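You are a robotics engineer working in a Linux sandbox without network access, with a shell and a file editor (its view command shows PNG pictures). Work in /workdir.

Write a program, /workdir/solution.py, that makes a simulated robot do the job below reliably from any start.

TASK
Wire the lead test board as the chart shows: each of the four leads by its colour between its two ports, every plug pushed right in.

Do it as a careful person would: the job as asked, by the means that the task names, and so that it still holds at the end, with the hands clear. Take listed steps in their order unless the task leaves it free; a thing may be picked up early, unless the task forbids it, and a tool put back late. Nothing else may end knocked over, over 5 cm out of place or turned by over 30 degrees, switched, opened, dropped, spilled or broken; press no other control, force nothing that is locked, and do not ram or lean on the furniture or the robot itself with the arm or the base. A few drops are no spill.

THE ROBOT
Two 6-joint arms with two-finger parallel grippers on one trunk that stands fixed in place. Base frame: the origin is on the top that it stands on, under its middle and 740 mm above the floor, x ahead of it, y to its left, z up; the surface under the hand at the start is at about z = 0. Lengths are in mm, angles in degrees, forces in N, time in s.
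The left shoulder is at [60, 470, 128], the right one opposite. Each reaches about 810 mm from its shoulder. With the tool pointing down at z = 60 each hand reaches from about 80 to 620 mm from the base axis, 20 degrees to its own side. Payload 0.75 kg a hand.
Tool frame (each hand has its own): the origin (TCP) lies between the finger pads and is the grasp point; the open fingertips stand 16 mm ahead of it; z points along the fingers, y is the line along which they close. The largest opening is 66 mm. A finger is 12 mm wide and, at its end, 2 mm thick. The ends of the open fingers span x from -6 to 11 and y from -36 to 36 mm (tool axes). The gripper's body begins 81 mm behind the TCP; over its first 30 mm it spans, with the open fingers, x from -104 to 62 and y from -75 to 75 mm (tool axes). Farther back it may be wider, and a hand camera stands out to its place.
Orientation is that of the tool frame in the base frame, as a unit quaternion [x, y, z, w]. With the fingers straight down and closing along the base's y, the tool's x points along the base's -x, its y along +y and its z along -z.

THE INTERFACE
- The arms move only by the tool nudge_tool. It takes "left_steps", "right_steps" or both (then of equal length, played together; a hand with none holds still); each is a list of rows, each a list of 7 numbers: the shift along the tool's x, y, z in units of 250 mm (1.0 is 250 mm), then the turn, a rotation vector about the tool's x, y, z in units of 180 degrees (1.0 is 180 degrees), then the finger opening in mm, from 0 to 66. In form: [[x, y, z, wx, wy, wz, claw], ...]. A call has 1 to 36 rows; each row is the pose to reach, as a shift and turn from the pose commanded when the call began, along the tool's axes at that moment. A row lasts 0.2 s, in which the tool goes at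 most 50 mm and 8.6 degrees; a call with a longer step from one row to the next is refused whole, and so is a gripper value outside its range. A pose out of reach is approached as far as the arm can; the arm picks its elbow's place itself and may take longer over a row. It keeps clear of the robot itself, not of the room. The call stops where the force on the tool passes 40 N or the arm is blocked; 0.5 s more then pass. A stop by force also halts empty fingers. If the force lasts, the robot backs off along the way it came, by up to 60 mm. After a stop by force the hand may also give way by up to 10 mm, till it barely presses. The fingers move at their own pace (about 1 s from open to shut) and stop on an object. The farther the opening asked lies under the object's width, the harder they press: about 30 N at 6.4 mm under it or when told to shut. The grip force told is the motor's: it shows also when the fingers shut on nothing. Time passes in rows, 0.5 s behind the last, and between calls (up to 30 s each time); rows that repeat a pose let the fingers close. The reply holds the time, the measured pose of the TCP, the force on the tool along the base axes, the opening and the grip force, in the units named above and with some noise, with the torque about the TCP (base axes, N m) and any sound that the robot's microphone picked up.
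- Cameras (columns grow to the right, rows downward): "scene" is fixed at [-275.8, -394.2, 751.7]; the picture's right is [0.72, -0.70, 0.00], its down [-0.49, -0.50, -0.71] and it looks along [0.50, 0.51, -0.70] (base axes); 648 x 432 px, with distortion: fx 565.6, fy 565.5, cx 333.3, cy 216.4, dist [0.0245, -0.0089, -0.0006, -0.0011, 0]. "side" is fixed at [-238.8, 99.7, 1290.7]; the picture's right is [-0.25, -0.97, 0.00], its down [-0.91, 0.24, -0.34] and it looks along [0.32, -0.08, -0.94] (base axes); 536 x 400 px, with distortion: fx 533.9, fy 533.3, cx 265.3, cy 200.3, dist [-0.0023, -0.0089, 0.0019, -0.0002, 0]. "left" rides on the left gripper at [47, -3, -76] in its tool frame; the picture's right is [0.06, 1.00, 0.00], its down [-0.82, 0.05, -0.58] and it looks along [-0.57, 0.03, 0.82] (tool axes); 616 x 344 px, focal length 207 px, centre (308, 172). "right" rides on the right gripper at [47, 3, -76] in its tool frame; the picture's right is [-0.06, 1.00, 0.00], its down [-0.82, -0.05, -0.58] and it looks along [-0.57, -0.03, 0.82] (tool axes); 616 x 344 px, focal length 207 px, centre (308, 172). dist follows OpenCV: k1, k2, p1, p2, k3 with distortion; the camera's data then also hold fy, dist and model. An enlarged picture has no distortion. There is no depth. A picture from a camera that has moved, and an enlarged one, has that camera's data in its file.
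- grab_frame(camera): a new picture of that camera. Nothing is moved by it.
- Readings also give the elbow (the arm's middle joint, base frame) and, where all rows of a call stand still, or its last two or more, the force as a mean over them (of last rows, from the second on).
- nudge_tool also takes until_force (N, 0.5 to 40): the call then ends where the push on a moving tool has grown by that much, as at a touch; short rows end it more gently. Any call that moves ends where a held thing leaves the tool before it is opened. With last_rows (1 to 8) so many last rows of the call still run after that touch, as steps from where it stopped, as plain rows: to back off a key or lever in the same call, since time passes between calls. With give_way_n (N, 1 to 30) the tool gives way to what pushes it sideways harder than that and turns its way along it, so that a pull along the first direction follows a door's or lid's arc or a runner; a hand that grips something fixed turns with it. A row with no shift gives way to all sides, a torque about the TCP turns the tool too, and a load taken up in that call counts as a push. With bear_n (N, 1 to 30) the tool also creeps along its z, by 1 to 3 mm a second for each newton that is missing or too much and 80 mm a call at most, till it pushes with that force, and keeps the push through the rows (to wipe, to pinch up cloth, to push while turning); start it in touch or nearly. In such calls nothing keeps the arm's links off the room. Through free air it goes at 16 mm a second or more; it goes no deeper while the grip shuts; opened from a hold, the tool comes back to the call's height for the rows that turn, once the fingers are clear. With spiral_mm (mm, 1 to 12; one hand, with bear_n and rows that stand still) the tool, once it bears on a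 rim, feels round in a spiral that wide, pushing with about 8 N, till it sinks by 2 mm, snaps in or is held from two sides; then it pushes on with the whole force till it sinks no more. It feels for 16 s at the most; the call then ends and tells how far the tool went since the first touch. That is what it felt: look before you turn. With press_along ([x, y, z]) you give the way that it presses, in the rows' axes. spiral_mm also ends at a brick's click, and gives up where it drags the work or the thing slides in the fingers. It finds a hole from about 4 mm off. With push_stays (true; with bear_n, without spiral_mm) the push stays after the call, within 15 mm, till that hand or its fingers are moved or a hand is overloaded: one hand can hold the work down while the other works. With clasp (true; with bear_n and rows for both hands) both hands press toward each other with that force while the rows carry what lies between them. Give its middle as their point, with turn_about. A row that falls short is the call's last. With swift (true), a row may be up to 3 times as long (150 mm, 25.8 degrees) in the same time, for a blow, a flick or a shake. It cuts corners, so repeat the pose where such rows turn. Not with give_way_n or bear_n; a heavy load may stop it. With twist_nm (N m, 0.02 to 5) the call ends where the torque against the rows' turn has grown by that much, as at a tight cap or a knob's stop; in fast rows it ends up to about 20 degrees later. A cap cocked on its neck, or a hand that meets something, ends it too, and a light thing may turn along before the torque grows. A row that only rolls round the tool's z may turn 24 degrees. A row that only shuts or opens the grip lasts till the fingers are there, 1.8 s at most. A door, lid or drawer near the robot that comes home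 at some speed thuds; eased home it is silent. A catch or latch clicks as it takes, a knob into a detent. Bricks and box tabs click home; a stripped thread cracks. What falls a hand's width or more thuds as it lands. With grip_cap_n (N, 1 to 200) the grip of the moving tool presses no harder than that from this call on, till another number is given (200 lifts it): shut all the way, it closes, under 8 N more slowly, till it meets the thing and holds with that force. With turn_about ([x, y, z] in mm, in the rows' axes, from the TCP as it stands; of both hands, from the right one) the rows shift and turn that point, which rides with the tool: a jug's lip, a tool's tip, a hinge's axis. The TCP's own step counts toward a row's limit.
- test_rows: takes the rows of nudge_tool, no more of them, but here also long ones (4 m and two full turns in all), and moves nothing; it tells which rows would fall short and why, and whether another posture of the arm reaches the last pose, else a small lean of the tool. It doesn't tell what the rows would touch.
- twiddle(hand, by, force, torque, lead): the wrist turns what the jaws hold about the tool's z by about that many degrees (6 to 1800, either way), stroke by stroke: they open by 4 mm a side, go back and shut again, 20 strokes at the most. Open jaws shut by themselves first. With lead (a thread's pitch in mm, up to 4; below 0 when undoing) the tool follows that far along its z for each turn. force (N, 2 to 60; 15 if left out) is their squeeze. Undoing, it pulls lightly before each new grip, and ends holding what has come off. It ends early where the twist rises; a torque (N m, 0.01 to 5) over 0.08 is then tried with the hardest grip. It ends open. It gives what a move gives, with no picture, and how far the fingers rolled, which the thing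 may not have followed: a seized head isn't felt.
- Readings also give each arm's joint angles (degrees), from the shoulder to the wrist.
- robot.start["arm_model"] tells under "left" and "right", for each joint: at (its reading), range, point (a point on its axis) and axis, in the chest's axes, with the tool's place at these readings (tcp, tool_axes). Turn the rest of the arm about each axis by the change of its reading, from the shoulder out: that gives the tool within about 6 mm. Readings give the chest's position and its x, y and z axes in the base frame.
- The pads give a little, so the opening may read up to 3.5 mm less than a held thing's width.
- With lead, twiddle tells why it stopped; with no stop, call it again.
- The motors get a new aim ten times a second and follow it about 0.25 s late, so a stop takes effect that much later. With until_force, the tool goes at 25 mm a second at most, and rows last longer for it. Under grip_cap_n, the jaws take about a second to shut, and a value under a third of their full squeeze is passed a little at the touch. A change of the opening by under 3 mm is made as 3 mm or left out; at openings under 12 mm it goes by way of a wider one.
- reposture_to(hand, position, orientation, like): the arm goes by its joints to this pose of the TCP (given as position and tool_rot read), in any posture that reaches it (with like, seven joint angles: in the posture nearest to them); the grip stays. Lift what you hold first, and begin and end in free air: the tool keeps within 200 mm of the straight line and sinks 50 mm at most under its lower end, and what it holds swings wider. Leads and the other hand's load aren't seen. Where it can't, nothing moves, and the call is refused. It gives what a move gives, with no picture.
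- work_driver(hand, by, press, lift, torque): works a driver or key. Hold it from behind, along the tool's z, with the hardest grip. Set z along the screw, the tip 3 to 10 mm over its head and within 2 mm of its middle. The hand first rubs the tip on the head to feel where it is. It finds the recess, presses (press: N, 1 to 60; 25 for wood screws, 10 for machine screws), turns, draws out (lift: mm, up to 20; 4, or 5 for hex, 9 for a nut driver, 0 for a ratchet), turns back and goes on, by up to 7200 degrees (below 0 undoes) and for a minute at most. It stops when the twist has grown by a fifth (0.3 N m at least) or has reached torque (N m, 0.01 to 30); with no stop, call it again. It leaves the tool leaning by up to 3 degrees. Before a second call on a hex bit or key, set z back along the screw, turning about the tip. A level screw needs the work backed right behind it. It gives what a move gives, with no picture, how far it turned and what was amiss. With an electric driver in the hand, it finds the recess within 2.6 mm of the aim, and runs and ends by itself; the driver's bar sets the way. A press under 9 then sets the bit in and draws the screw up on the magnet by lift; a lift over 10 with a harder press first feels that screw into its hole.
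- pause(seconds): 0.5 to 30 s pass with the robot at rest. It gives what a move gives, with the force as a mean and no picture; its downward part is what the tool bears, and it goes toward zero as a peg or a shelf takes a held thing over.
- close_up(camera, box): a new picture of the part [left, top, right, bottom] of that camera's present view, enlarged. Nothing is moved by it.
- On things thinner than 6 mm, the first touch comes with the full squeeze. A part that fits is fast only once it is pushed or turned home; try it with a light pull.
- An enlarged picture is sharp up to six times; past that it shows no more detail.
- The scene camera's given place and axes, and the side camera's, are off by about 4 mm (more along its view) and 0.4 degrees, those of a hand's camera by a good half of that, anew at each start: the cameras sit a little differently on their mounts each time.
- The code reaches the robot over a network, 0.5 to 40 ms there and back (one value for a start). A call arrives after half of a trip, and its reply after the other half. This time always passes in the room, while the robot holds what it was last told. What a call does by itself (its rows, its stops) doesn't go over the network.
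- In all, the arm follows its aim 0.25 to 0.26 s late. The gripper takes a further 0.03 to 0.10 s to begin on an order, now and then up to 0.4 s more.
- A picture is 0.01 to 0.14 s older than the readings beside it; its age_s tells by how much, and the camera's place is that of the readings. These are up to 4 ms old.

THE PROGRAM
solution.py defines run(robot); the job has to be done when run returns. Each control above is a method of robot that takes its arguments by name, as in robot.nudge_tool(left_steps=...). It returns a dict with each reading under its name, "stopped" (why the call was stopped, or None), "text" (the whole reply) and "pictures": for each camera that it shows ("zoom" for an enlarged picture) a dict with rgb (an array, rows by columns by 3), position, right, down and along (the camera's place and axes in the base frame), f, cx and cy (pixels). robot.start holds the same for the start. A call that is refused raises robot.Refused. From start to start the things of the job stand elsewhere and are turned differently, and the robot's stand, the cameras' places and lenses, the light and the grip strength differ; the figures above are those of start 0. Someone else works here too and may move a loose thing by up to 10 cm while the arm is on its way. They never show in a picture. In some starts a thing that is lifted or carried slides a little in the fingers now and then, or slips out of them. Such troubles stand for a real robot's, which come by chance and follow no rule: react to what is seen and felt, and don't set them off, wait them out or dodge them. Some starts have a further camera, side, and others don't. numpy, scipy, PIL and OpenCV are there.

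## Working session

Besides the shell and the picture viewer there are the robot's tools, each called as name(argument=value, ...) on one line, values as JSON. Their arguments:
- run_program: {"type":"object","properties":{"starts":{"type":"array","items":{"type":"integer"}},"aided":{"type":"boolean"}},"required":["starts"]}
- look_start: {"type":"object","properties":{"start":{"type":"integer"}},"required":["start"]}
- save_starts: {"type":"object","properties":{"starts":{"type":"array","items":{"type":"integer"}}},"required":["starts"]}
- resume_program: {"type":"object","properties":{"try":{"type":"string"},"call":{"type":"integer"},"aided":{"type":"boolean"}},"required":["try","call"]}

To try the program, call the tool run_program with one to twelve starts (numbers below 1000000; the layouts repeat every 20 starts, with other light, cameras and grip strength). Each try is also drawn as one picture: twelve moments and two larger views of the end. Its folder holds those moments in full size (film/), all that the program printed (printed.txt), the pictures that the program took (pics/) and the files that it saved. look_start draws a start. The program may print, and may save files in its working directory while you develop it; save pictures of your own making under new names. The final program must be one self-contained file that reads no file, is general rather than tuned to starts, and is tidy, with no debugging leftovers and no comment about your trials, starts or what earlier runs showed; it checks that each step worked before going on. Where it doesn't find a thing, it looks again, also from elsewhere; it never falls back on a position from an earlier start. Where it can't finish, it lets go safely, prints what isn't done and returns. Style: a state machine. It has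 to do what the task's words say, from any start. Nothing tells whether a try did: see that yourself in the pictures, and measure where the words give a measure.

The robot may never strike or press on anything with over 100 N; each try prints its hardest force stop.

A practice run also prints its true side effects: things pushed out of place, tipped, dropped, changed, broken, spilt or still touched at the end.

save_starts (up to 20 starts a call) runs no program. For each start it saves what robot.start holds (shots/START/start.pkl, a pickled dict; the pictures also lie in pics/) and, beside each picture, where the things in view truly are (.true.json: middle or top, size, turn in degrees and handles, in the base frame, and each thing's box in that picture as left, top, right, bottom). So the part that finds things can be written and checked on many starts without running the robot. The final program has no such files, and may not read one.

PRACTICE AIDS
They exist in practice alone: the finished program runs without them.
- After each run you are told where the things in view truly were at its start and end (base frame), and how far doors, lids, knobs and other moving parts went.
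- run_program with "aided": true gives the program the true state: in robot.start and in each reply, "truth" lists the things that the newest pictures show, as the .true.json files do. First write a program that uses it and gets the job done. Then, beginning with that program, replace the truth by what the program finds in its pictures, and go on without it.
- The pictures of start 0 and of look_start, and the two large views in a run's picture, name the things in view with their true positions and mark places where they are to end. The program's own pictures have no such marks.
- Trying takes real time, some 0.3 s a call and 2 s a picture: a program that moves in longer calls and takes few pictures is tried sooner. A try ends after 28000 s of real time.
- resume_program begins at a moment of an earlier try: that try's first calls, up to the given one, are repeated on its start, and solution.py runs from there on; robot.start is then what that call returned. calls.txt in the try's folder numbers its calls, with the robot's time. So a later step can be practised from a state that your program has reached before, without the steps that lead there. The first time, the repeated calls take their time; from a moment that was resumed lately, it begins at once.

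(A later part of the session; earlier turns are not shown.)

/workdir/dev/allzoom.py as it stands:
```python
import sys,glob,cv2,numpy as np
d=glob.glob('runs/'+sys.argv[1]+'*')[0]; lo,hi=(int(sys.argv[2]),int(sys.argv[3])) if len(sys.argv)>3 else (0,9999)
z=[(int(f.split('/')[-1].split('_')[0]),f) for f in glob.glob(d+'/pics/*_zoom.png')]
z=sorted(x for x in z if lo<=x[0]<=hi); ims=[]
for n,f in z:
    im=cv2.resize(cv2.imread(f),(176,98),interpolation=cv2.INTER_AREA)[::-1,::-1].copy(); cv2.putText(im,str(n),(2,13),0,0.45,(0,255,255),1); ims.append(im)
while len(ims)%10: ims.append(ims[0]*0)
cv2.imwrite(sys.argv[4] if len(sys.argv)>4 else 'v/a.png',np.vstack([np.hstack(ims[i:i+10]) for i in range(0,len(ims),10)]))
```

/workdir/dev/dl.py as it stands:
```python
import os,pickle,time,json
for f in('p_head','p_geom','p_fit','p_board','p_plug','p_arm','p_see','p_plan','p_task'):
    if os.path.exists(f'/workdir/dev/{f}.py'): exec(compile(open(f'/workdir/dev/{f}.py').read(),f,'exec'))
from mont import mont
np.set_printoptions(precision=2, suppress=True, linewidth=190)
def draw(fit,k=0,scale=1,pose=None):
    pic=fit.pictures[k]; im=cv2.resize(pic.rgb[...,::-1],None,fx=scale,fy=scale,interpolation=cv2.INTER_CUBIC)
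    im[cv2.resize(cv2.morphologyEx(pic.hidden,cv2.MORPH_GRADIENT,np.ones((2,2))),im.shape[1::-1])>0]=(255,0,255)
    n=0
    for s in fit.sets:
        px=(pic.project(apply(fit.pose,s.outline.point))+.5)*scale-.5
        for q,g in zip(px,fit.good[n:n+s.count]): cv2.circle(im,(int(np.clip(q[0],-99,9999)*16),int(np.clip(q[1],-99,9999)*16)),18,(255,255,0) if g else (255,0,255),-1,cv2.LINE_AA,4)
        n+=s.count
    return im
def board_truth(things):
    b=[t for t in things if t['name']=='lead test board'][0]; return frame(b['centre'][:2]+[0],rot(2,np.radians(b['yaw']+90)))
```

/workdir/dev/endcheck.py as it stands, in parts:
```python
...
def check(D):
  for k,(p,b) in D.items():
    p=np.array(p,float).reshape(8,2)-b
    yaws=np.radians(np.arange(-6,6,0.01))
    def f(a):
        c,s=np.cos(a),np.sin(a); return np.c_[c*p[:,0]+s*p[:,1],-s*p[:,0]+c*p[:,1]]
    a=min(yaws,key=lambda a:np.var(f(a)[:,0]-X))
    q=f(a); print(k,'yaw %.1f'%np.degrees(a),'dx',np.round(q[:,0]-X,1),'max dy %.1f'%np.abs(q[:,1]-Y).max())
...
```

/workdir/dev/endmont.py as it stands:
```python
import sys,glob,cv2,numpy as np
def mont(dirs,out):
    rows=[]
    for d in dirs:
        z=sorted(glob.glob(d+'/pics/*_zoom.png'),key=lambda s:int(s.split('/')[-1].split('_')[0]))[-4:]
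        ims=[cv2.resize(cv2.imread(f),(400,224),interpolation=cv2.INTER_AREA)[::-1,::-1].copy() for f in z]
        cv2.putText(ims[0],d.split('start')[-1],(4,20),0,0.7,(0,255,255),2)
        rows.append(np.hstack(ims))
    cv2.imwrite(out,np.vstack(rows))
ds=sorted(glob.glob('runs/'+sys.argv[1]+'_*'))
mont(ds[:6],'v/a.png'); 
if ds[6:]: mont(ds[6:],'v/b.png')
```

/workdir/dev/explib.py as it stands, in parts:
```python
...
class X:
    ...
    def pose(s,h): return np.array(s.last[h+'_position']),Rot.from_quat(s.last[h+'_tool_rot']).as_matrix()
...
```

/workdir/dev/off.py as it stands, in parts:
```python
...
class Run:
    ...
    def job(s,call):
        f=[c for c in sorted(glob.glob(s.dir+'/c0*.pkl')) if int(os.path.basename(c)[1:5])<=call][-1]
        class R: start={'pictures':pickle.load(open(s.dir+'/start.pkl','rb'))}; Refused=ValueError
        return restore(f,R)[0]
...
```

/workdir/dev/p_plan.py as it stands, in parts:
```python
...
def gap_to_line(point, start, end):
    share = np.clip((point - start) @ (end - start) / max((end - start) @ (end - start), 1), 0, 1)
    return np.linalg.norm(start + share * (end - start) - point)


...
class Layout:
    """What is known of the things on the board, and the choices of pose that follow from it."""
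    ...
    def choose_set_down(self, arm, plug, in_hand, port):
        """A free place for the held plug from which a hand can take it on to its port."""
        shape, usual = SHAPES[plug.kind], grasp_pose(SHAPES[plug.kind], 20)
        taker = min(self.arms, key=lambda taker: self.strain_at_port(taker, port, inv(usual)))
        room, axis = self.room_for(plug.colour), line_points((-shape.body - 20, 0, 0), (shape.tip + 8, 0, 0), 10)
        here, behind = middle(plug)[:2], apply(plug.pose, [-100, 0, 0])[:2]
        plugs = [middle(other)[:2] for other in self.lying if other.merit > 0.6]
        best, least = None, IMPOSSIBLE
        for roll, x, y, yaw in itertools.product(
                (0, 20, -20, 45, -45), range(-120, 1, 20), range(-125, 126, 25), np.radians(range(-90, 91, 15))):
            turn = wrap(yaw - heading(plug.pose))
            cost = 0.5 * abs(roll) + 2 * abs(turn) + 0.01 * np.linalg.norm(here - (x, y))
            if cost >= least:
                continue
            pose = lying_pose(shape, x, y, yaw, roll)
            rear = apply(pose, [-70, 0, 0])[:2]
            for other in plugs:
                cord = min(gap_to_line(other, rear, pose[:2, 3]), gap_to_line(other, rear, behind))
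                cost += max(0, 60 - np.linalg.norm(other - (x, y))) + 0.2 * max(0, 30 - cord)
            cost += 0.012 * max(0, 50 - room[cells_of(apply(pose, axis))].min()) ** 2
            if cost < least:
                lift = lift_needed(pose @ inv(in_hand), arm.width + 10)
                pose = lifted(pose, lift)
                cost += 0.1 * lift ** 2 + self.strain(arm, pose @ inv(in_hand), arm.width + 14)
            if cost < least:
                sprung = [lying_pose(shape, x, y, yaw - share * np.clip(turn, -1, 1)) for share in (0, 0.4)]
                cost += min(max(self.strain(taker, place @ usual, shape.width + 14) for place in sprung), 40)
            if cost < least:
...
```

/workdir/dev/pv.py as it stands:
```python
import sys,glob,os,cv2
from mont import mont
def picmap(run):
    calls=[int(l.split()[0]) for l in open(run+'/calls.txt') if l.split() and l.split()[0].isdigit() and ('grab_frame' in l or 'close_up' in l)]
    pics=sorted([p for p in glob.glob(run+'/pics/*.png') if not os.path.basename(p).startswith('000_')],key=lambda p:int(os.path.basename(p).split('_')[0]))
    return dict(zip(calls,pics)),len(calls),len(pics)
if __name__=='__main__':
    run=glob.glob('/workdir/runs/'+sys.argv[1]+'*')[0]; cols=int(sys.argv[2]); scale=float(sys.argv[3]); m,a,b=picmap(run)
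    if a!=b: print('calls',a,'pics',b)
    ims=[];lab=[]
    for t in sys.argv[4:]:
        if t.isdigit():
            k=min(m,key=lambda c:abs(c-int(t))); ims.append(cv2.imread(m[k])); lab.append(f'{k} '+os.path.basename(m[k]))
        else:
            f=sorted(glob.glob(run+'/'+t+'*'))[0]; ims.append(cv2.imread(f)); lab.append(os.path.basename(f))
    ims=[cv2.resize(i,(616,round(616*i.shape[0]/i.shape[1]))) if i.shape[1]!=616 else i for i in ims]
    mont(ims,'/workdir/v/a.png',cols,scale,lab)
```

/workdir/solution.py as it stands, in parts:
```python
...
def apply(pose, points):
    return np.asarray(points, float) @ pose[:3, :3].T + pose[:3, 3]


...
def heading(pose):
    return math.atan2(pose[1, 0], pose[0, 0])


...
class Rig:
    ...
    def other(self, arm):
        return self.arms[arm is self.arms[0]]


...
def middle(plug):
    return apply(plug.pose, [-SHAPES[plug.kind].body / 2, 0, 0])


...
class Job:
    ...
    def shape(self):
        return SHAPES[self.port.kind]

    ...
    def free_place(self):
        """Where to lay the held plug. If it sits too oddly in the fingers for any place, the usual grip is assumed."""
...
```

```bash
cd /workdir/dev; python - <<'E'
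from endcheck import check
check({
612:([395,217,396,371,395,317,396,46,395,162,396,-119,399,-8,399,-173],[341,99]),
613:([387,86,393,241,391,187,381,-83,385,33,376,-249,383,-138,377,-303],[328,-29]),
614:([382,110,382,265,382,211,383,-60,382,56,384,-225,386,-114,387,-279],[328,-7]),
615:([408,118,408,274,408,219,409,-51,408,65,410,-217,412,-106,413,-270],[354,1]),
616:([358,110,353,264,354,210,365,-60,360,56,372,-225,371,-114,377,-279],[309,-9]),
617:([413,175,412,329,412,276,415,5,413,121,418,-160,419,-49,421,-214],[360,57]),
618:([416,123,413,277,414,223,419,-47,416,68,423,-213,423,-101,426,-266],[363,4]),
619:([348,116,348,271,348,217,350,-54,349,62,351,-218,353,-108,355,-273],[295,-1]),
8140:([297,127,289,281,291,227,308,-44,301,72,319,-208,315,-98,325,-262],[251,6]),
36524:([423,85,427,239,425,185,419,-86,422,30,416,-251,421,-140,418,-305],[366,-32]),
270706:([402,61,406,216,404,162,398,-109,401,7,395,-273,400,-163,397,-328],[345,-55]),
654322:([404,73,409,228,407,174,399,-97,402,19,394,-262,400,-152,395,-316],[346,-43]),
})
E
cd /workdir; python dev/endmont.py 036; python dev/allzoom.py 036_start618 0 9999 v/c.png
```

```text
612 yaw 0.0 dx [-0.2 -0.1 -0.1  0.1 -0.3 -0.5  0.  -0.1] max dy 0.9
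613 yaw -2.0 dx [ 0.6  0.2  1.1 -0.   0.5  0.4  0.9  0.7] max dy 0.9
614 yaw 0.2 dx [ 0.1 -0.4  0.5 -0.1 -0.1 -0.1 -0.3  0.2] max dy 0.5
615 yaw 0.2 dx [ 0.1 -0.3  0.5 -0.1 -0.1 -0.1 -0.3  0.2] max dy 1.0
616 yaw 2.3 dx [-0.6 -0.6 -0.7 -1.  -0.8 -0.9 -0.1 -0.6] max dy 1.2
617 yaw 0.7 dx [ 0.1 -0.2  0.2 -0.5 -0.6  0.2 -0.1 -0. ] max dy 0.9
618 yaw 1.1 dx [ 0.9 -0.3  0.7  0.1 -0.1  0.7  0.1  0.1] max dy 1.1
619 yaw 0.4 dx [-0.5 -0.5  0.1 -0.3  0.1 -0.7 -0.6  0.3] max dy 0.8
8140 yaw 3.5 dx [-0.9 -0.4 -0.8 -1.1 -0.3 -0.6 -0.4 -0.5] max dy 0.8
36524 yaw -1.3 dx [ 0.1 -0.4 -0.2 -0.7  0.3 -0.4 -0.5  0.2] max dy 1.2
270706 yaw -1.3 dx [ 0.1 -0.4 -0.2 -0.7  0.3 -0.4 -0.5  0.2] max dy 1.4
654322 yaw -1.8 dx [ 0.  -0.8 -0.1 -0.2 -0.3 -0.4 -0.5 -0.3] max dy 0.9
```

View /workdir/v/a.png

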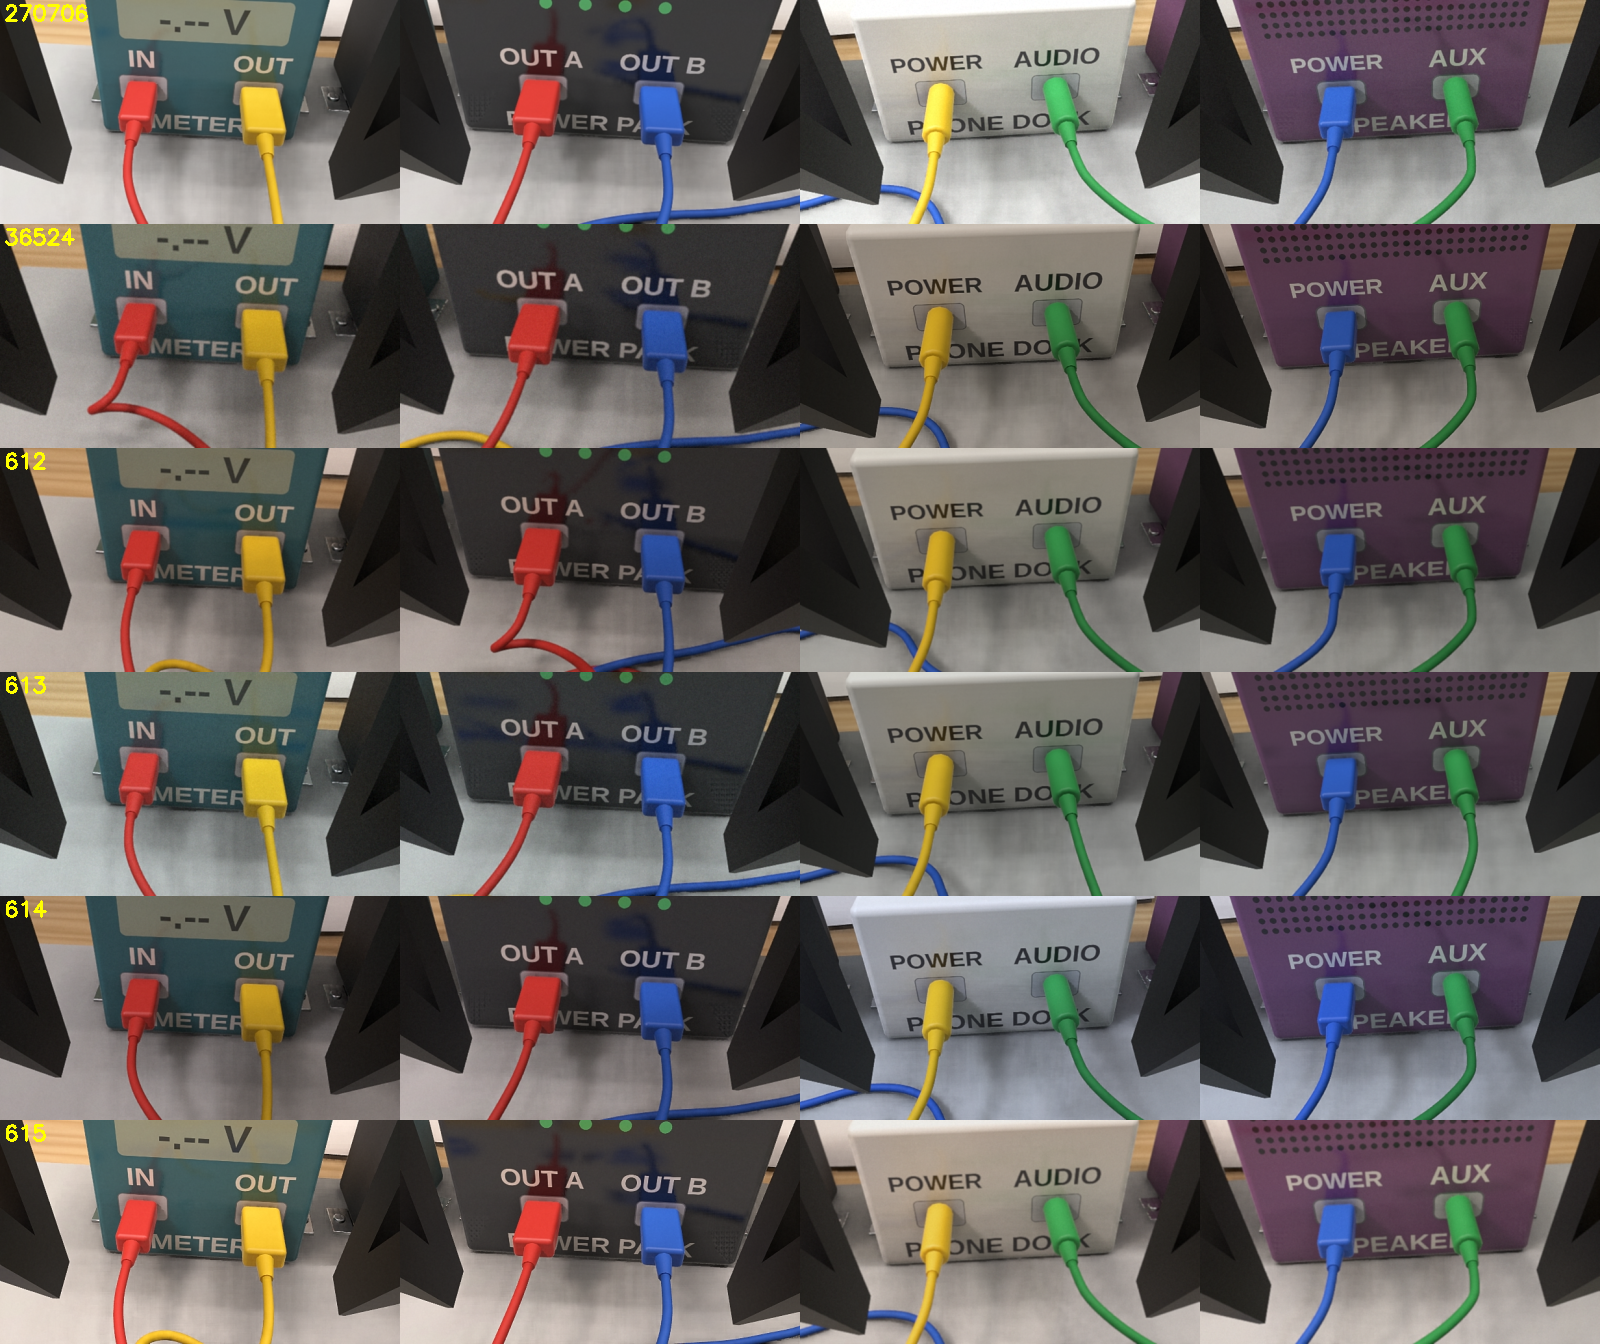

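View /workdir/v/b.png

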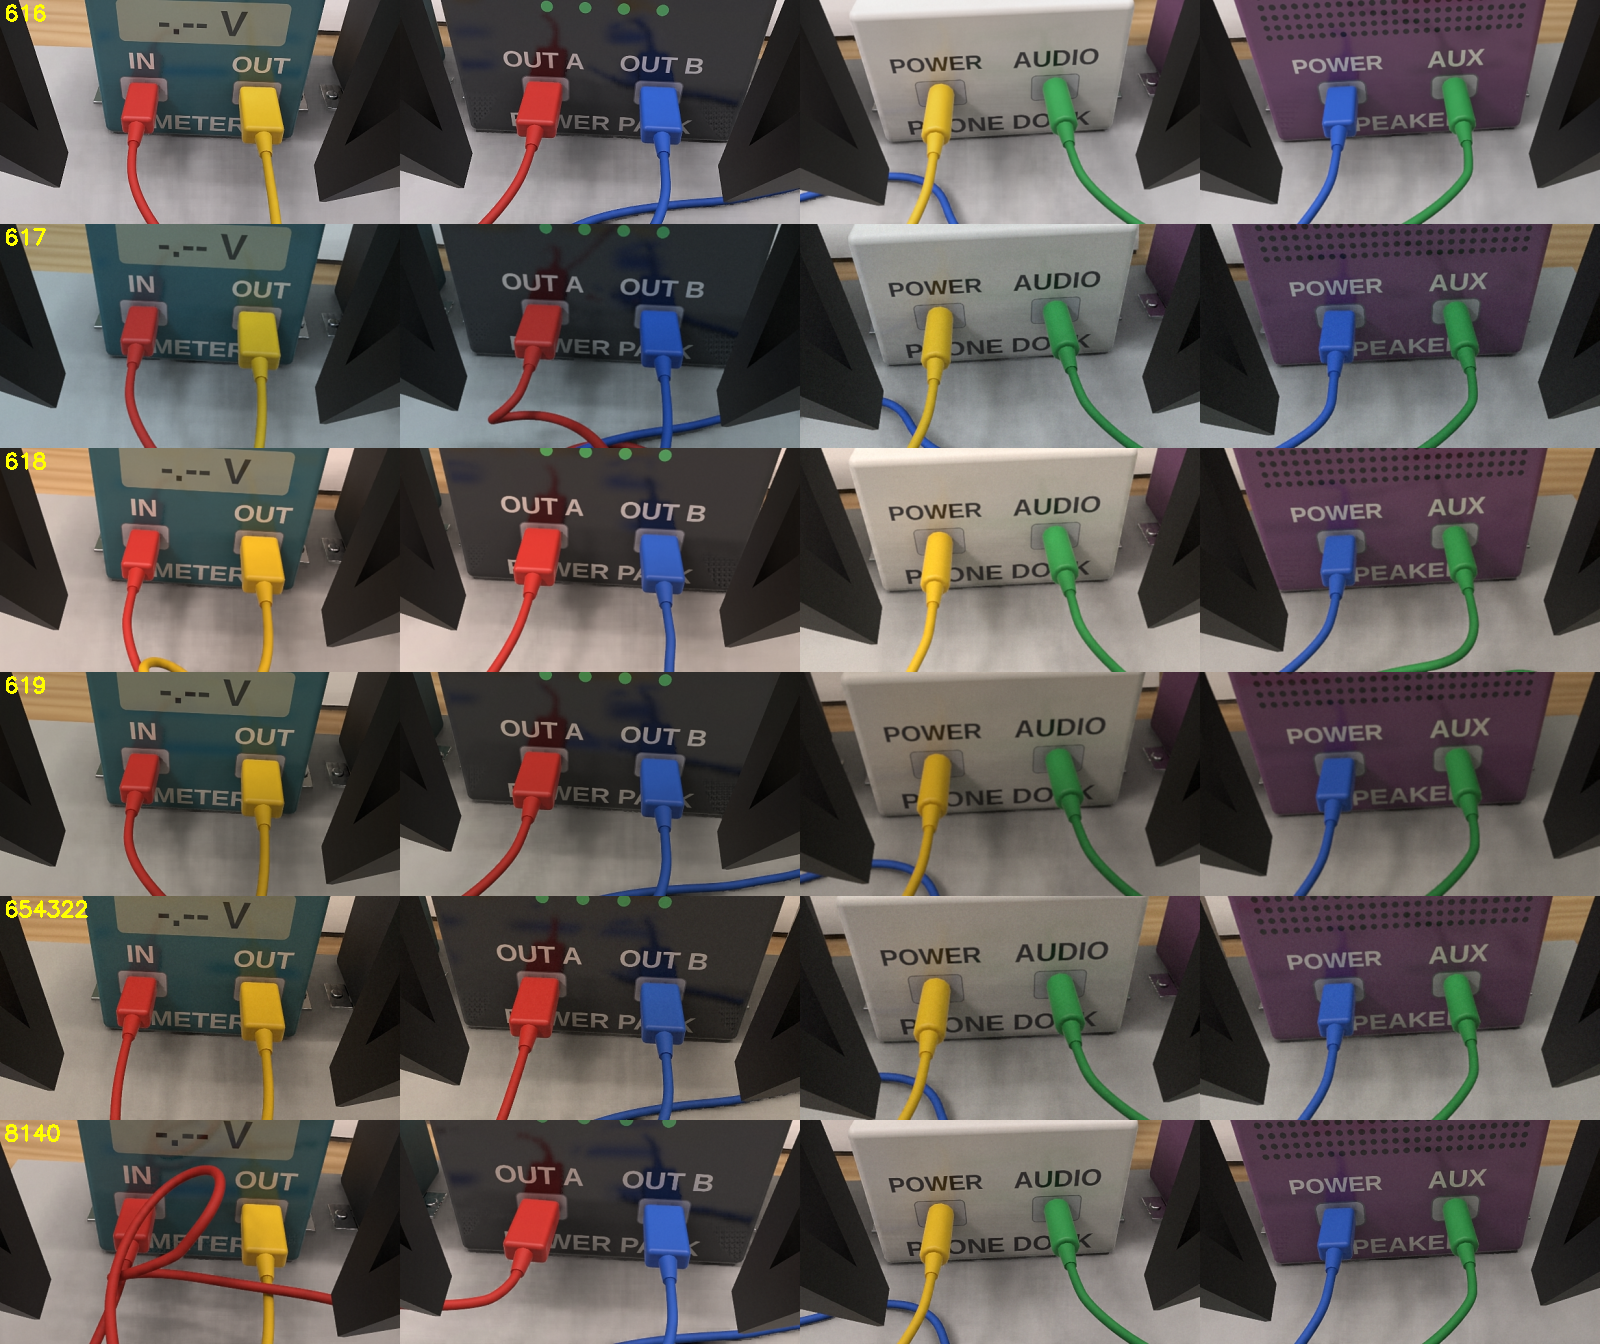

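View /workdir/v/c.png

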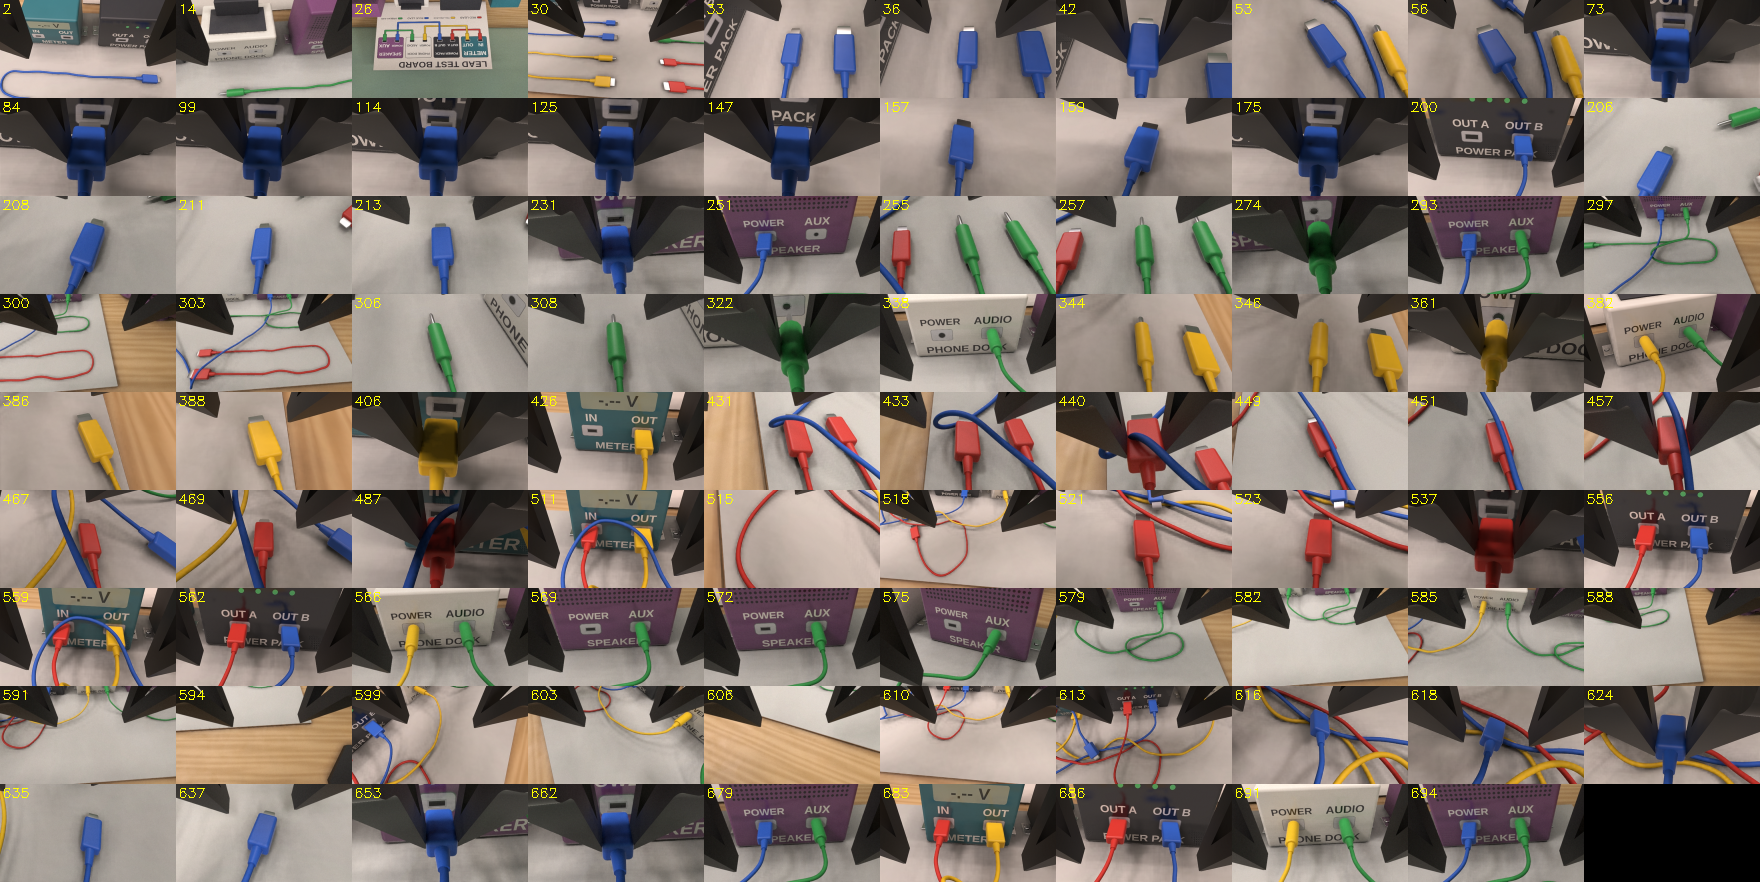

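```bash
cd /workdir; python - <<'E'
import cv2,numpy as np,glob,os
d='runs/036_start8140/pics/'
fs=sorted([f for f in glob.glob(d+'*.png') if 'zoom' not in f],key=lambda s:int(os.path.basename(s).split('_')[0]))
fs=[f for f in fs if int(os.path.basename(f).split('_')[0])>=295][:24]
ims=[]
for f in fs:
    im=cv2.resize(cv2.imread(f),(420,235),interpolation=cv2.INTER_AREA)[::-1,::-1].copy(); cv2.putText(im,os.path.basename(f),(2,15),0,0.55,(0,255,255),2); ims.append(im)
while len(ims)%4: ims.append(ims[0]*0)
cv2.imwrite('v/a.png',np.vstack([np.hstack(ims[i:i+4]) for i in range(0,len(ims),4)]))
E
for s in 033_start500 033_start520 032_start400 032_start420 032_start440; do echo $s; grep "red " runs/$s/log.txt | grep "== set_down\|== choose" | cut -c1-140; done
```

```text
033_start500
[288] == choose -> APPROACH POWER PACK OUT A red wide (-130,-71,13) 90 m0.99 right direct=False [-130.  -73.   27.] z[ 0.    0.24 -0.97] t=3
[307] == set_down -> CHOOSE red wide (-80,0,13) 45 m0.70 t=403.1
[307] == choose -> APPROACH METER IN red narrow (-86,-69,13) 90 m0.98 right direct=False [-86. -72.  27.] z[ 0.    0.34 -0.94] t=403.1
[324] == set_down -> CHOOSE red narrow (-120,-50,13) 15 m0.70 t=426.9
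[324] == choose -> APPROACH POWER PACK OUT A red wide (-80,0,13) 45 m0.70 left direct=True [-83.  -3.  27.] z[ 0.24  0.24 -0.94] t=426.9
[362] == choose -> APPROACH METER IN red narrow (-120,-50,13) 15 m0.70 left direct=True [-124.  -51.   27.] z[ 0.33  0.09 -0.94] t=476.5
[365] == choose -> APPROACH METER IN red narrow (-100,4,13) -55 m0.81 left direct=True [-102.    7.   27.] z[ 0.2  -0.28 -0.94] t=478.9
[381] == set_down -> CHOOSE red narrow (-100,0,13) -60 m0.70 t=500.1
[381] == choose -> APPROACH METER IN red narrow (-100,0,13) -60 m0.70 left direct=True [-104.    8.   27.] z[ 0.17 -0.3  -0.94] t=500.1
033_start520
[321] == choose -> APPROACH POWER PACK OUT A red wide (-131,-71,13) 90 m1.00 right direct=False [-131.  -73.   27.] z[-0.    0.24 -0.97] t=4
[338] == set_down -> CHOOSE red wide (-80,0,13) 45 m0.70 t=443.9
[338] == choose -> APPROACH METER IN red narrow (-86,-69,13) 90 m0.98 right direct=False [-86. -73.  27.] z[-0.    0.34 -0.94] t=443.9
[354] == set_down -> CHOOSE red narrow (-120,-50,13) 15 m0.70 t=466.1
[354] == choose -> APPROACH POWER PACK OUT A red wide (-80,0,13) 45 m0.70 left direct=True [-83.  -3.  27.] z[ 0.24  0.24 -0.94] t=466.1
[371] == set_down -> CHOOSE red wide (-100,25,13) 45 m0.70 t=489.6
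[371] == choose -> APPROACH POWER PACK OUT A red wide (-100,25,13) 45 m0.70 left direct=True [-106.   19.   27.] z[ 0.24  0.24 -0.94] t=489.
[405] == choose -> APPROACH METER IN red narrow (-120,-50,13) 15 m0.70 left direct=True [-124.  -51.   27.] z[ 0.33  0.09 -0.94] t=531.9
[408] == choose -> APPROACH METER IN red narrow (-105,1,13) -61 m0.84 left direct=True [-107.    5.   27.] z[ 0.16 -0.3  -0.94] t=534.3
[456] == choose -> APPROACH POWER PACK OUT A red wide (54,120,40) -9 p-1 r0 m0.70 left direct=True [ 46. 121.  54.] z[ 0.32 -0.05 -0.94] t=5
032_start400
[296] == choose -> APPROACH POWER PACK OUT A red wide (-130,-71,13) 90 m1.01 right direct=False [-130.  -72.   27.] z[-0.    0.24 -0.97] t=3
[313] == set_down -> CHOOSE red wide (-80,0,13) 45 m0.70 t=410.8
[313] == choose -> APPROACH METER IN red narrow (-86,-68,13) 90 m0.99 right direct=False [-86. -72.  27.] z[ 0.    0.34 -0.94] t=410.8
[329] == set_down -> CHOOSE red narrow (-80,75,13) 45 m0.70 t=432.0
[329] == choose -> APPROACH METER IN red narrow (-80,75,13) 45 m0.70 left direct=True [-83.  72.  27.] z[ 0.24  0.24 -0.94] t=432.0
[374] == choose -> APPROACH POWER PACK OUT A red wide (-80,0,13) 45 m0.70 left direct=True [-83.  -3.  27.] z[ 0.24  0.24 -0.94] t=490.8
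[379] == choose -> APPROACH POWER PACK OUT A red wide (-84,16,13) -11 m0.82 left direct=True [-87.  17.  27.] z[ 0.34 -0.06 -0.94] t=495.0
032_start420
[272] == choose -> APPROACH POWER PACK OUT A red wide (-131,-71,13) 90 m1.01 right direct=False [-131.  -73.   27.] z[-0.    0.24 -0.97] t=3
[290] == set_down -> CHOOSE red wide (-80,0,13) 45 m0.70 t=395.2
[290] == choose -> APPROACH METER IN red narrow (-86,-68,13) 90 m0.98 right direct=False [-86. -72.  27.] z[ 0.    0.34 -0.94] t=395.2
[307] == set_down -> CHOOSE red narrow (-80,75,13) 45 m0.70 t=418.1
[307] == choose -> APPROACH METER IN red narrow (-80,75,13) 45 m0.70 left direct=True [-83.  72.  27.] z[ 0.24  0.24 -0.94] t=418.1
[345] == choose -> APPROACH POWER PACK OUT A red wide (-80,0,13) 45 m0.70 left direct=True [-83.  -3.  27.] z[ 0.24  0.24 -0.94] t=472.7
[350] == choose -> APPROACH POWER PACK OUT A red wide (-83,17,13) -13 m0.86 left direct=True [-86.  18.  27.] z[ 0.33 -0.08 -0.94] t=477.0
[368] == set_down -> CHOOSE red wide (-80,0,13) -15 m0.70 t=499.6
[368] == choose -> APPROACH POWER PACK OUT A red wide (-80,0,13) -15 m0.70 left direct=True [-88.   2.  27.] z[ 0.33 -0.09 -0.94] t=499.6
032_start440
[264] == choose -> APPROACH POWER PACK OUT A red wide (-131,-71,13) 90 m1.01 right direct=False [-131.  -73.   27.] z[-0.    0.24 -0.97] t=3
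[281] == set_down -> CHOOSE red wide (-80,0,13) 45 m0.70 t=379.5
[281] == choose -> APPROACH METER IN red narrow (-86,-69,13) 90 m0.96 right direct=False [-87. -72.  27.] z[ 0.    0.34 -0.94] t=379.5
[297] == set_down -> CHOOSE red narrow (-20,-25,13) 30 m0.70 t=402.0
[297] == choose -> APPROACH METER IN red narrow (-20,-25,13) 30 m0.70 left direct=True [-23. -27.  27.] z[ 0.3   0.17 -0.94] t=402.0
[332] == choose -> APPROACH POWER PACK OUT A red wide (-80,0,13) 45 m0.70 left direct=True [-83.  -3.  27.] z[ 0.24  0.24 -0.94] t=452.0
[337] == choose -> APPROACH POWER PACK OUT A red wide (-87,17,13) 22 m0.83 left direct=True [-91.  16.  27.] z[ 0.32  0.13 -0.94] t=456.4
```

View /workdir/v/a.png

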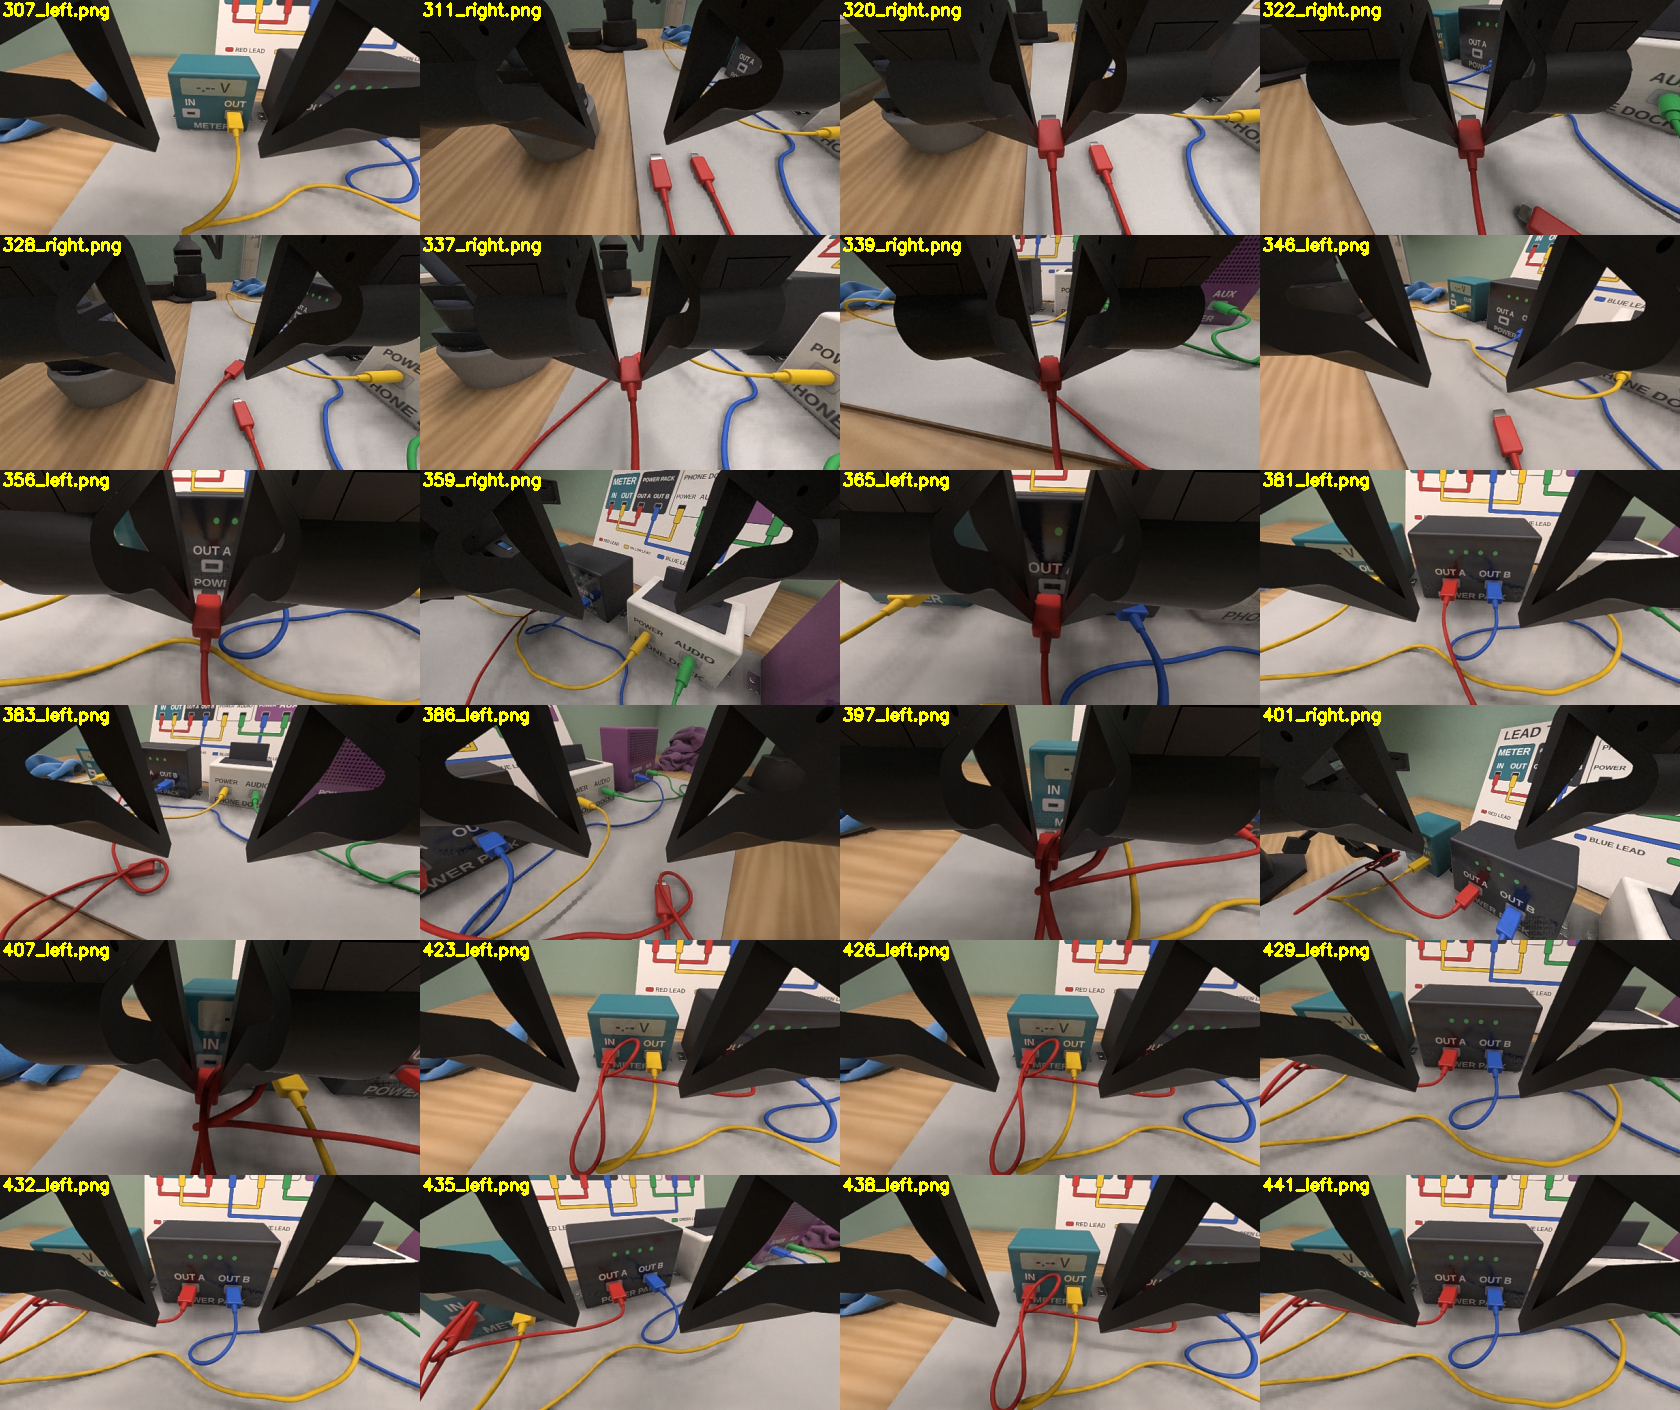

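```bash
cd /workdir/dev; cat t_sd.py; cat off.py; ls ../runs/03[23]_*/c*SET_DOWN.pkl | wc -l
```

```text
exec(open('/workdir/dev/off.py').read())
import sys
COL={'red':(0,0,255),'yellow':(0,200,230),'blue':(255,80,0),'green':(0,160,0)}
def mapim(j):
    im=np.full(PLAN[0].shape+(3,),235,np.uint8)
    for c,m in j.layout.cords.items(): im[m]=COL[c]
    return im
def drawplug(im,pose,shape,col):
    pts=apply(pose,[[-shape.body,-shape.width/2,0],[0,-shape.width/2,0],[shape.tip,0,0],[0,shape.width/2,0],[-shape.body,shape.width/2,0]])
    cv2.polylines(im,[np.array(cells_of(pts))[::-1].T.astype(np.int32).copy()],True,col,1)
def crop(im): return im[::-1,::-1][0:260,150:680].copy()
if __name__=='__main__':
    ims=[];lab=[]
    for d in sorted(sum((glob.glob(f'/workdir/runs/{p}*') for p in sys.argv[1:]),[])):
        r=Run(os.path.basename(d))
        fs=sorted(glob.glob(d+'/c0*_SET_DOWN.pkl'))
        for f in fs[-int(os.environ.get("K",1)):][:1]:
            n=int(os.path.basename(f)[1:5]); j=r.job(n); im=mapim(j)
            for p in j.layout.lying: drawplug(im,p.pose,SHAPES[p.kind],(0,0,0))
            place=j.free_place(); drawplug(im,place,j.shape,(255,0,255))
            nxt=[int(os.path.basename(g)[1:5]) for g in sorted(glob.glob(d+'/c0*_CHOOSE.pkl')) if int(os.path.basename(g)[1:5])>n][0]
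            j2=r.job(nxt); drawplug(im,j2.layout.lying[-1].pose,j.shape,(160,160,0))
            ims.append(crop(im)); lab.append(d[-8:]+f' {n} {j.plug.colour}')
    mont(ims,'/workdir/v/a.png',3,1,lab)
# offline access to a run: job state from checkpoints, pictures by call number
exec(open('/workdir/dev/dl.py').read())
import glob,gzip,pickle as _pk
from pv import picmap
_t=open('/workdir/dev/trace.py').read(); exec(_t[_t.index('def _flat'):_t.index('def _state(name)')])
_t=open('/workdir/dev/dbg.py').read(); exec(_t[_t.index('def sd'):_t.index('class Spy')]); exec(_t[_t.index('def draw'):_t.index('def show')])
class Run:
    def __init__(s,name):
        s.dir=glob.glob('/workdir/runs/'+name+'*')[0]; s.map=picmap(s.dir)[0]
    def data(s,call):
        f=s.map[call]; d=json.load(open(f[:-4]+'.json')); d['rgb']=cv2.imread(f)[...,::-1].copy(); return d
    def job(s,call):
        f=[c for c in sorted(glob.glob(s.dir+'/c0*.pkl')) if int(os.path.basename(c)[1:5])<=call][-1]
        class R: start={'pictures':pickle.load(open(s.dir+'/start.pkl','rb'))}; Refused=ValueError
        return restore(f,R)[0]
    def pic(s,j,side,wide,width,*others):
        """sets the arm at the wide picture's place; gives the pictures"""
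        arm=j.rig.arms[side=='right']; ps=[Picture(s.data(c)) for c in (wide,*others)]
        arm.joints=arm.solve(ps[0].pose@inv(arm.mount)); arm.width=width
        for p in ps: arm.mask_fingers(p)
        return arm,ps
78
```

```bash
cd /workdir/dev; cat dl.py | head -20; python - <<'E'
import re
s=open('p_plan.py').read()
old='''        plugs = [middle(other)[:2] for other in self.lying if other.merit > 0.6]
'''
new='''        plugs = [(middle(other)[:2], apply(other.pose, [-150, 0, 0])[:2]) for other in self.lying if other.merit > 0.6]
'''
assert old in s; s=s.replace(old,new)
old='''            for other in plugs:
                cord = min(gap_to_line(other, rear, pose[:2, 3]), gap_to_line(other, rear, behind))
                cost += max(0, 60 - np.linalg.norm(other - (x, y))) + 0.2 * max(0, 30 - cord)
'''
new='''            for other, tail in plugs:
                cord = min(gap_to_line(other, rear, pose[:2, 3]), gap_to_line(other, rear, behind))
                cost += max(0, 60 - np.linalg.norm(other - (x, y))) + 0.2 * max(0, 30 - cord)
                cost += 0.02 * max(0, 40 - gap_to_line(np.array([x, y]), other, tail)) ** 2
'''
assert old in s; s=s.replace(old,new)
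open('p_plan.py','w').write(s)
E
cat > t_sd2.py <<'E'
exec(open('/workdir/dev/off.py').read())
import sys
from multiprocessing import Pool
NEW=Layout.choose_set_down
_s=open('/workdir/dev/bak8/p_plan.py').read(); _g=dict(globals()); exec(_s,_g); OLD=_g['Layout'].choose_set_down
def one(f):
    d=os.path.dirname(f); r=Run(os.path.basename(d)); n=int(os.path.basename(f)[1:5]); out=[]
    for fn in (OLD,NEW):
        Layout.choose_set_down=fn; j=r.job(n)
        if j.held is None: return None
        p=j.free_place(); m=apply(p,[-j.shape.body/2,0,0]); out.append((round(m[0]),round(m[1]),round(math.degrees(heading(p)))))
    others=[(o.kind,*np.rint(middle(o)[:2]).astype(int).tolist(),round(math.degrees(heading(o.pose)))) for o in j.layout.lying if o.colour==j.plug.colour]
    return d[-8:],n,j.plug.colour,j.plug.kind,out,others
if __name__=='__main__':
    fs=sorted(glob.glob('/workdir/runs/03[23]_*/c*SET_DOWN.pkl'))
    with Pool(4) as P: R=[x for x in P.map(one,fs) if x]
    print(len(R))
    for x in R:
        if x[4][0]!=x[4][1]: print(*x)
E
time python t_sd2.py; md5sum ../solution.py
```

```text
import os,pickle,time,json
for f in('p_head','p_geom','p_fit','p_board','p_plug','p_arm','p_see','p_plan','p_task'):
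    if os.path.exists(f'/workdir/dev/{f}.py'): exec(compile(open(f'/workdir/dev/{f}.py').read(),f,'exec'))
from mont import mont
np.set_printoptions(precision=2, suppress=True, linewidth=190)
def draw(fit,k=0,scale=1,pose=None):
    pic=fit.pictures[k]; im=cv2.resize(pic.rgb[...,::-1],None,fx=scale,fy=scale,interpolation=cv2.INTER_CUBIC)
    im[cv2.resize(cv2.morphologyEx(pic.hidden,cv2.MORPH_GRADIENT,np.ones((2,2))),im.shape[1::-1])>0]=(255,0,255)
    n=0
    for s in fit.sets:
        px=(pic.project(apply(fit.pose,s.outline.point))+.5)*scale-.5
        for q,g in zip(px,fit.good[n:n+s.count]): cv2.circle(im,(int(np.clip(q[0],-99,9999)*16),int(np.clip(q[1],-99,9999)*16)),18,(255,255,0) if g else (255,0,255),-1,cv2.LINE_AA,4)
        n+=s.count
    return im
def board_truth(things):
    b=[t for t in things if t['name']=='lead test board'][0]; return frame(b['centre'][:2]+[0],rot(2,np.radians(b['yaw']+90)))
78
start400 322 red narrow [(-120, -50, 15), (-100, 100, 30)] [('wide', -80, 0, 45)]
start420 300 red narrow [(-120, -50, 15), (-100, 100, 30)] [('wide', -80, 0, 45)]
start440 290 red narrow [(-120, -50, 15), (-100, 100, 30)] [('wide', -80, 0, 45)]
start500 317 red narrow [(-120, -50, 15), (-100, 100, 30)] [('wide', -80, 0, 45)]
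start506 312 red narrow [(-120, 0, 0), (-80, -25, -30)] [('wide', -100, 75, 75)]
start520 347 red narrow [(-120, -50, 15), (-100, 100, 30)] [('wide', -80, 0, 45)]
b31f46b68ef7c1b032d1e79a52029209  ../solution.py
real	0m10.243s
user	0m19.591s
sys	0m0.369s
```

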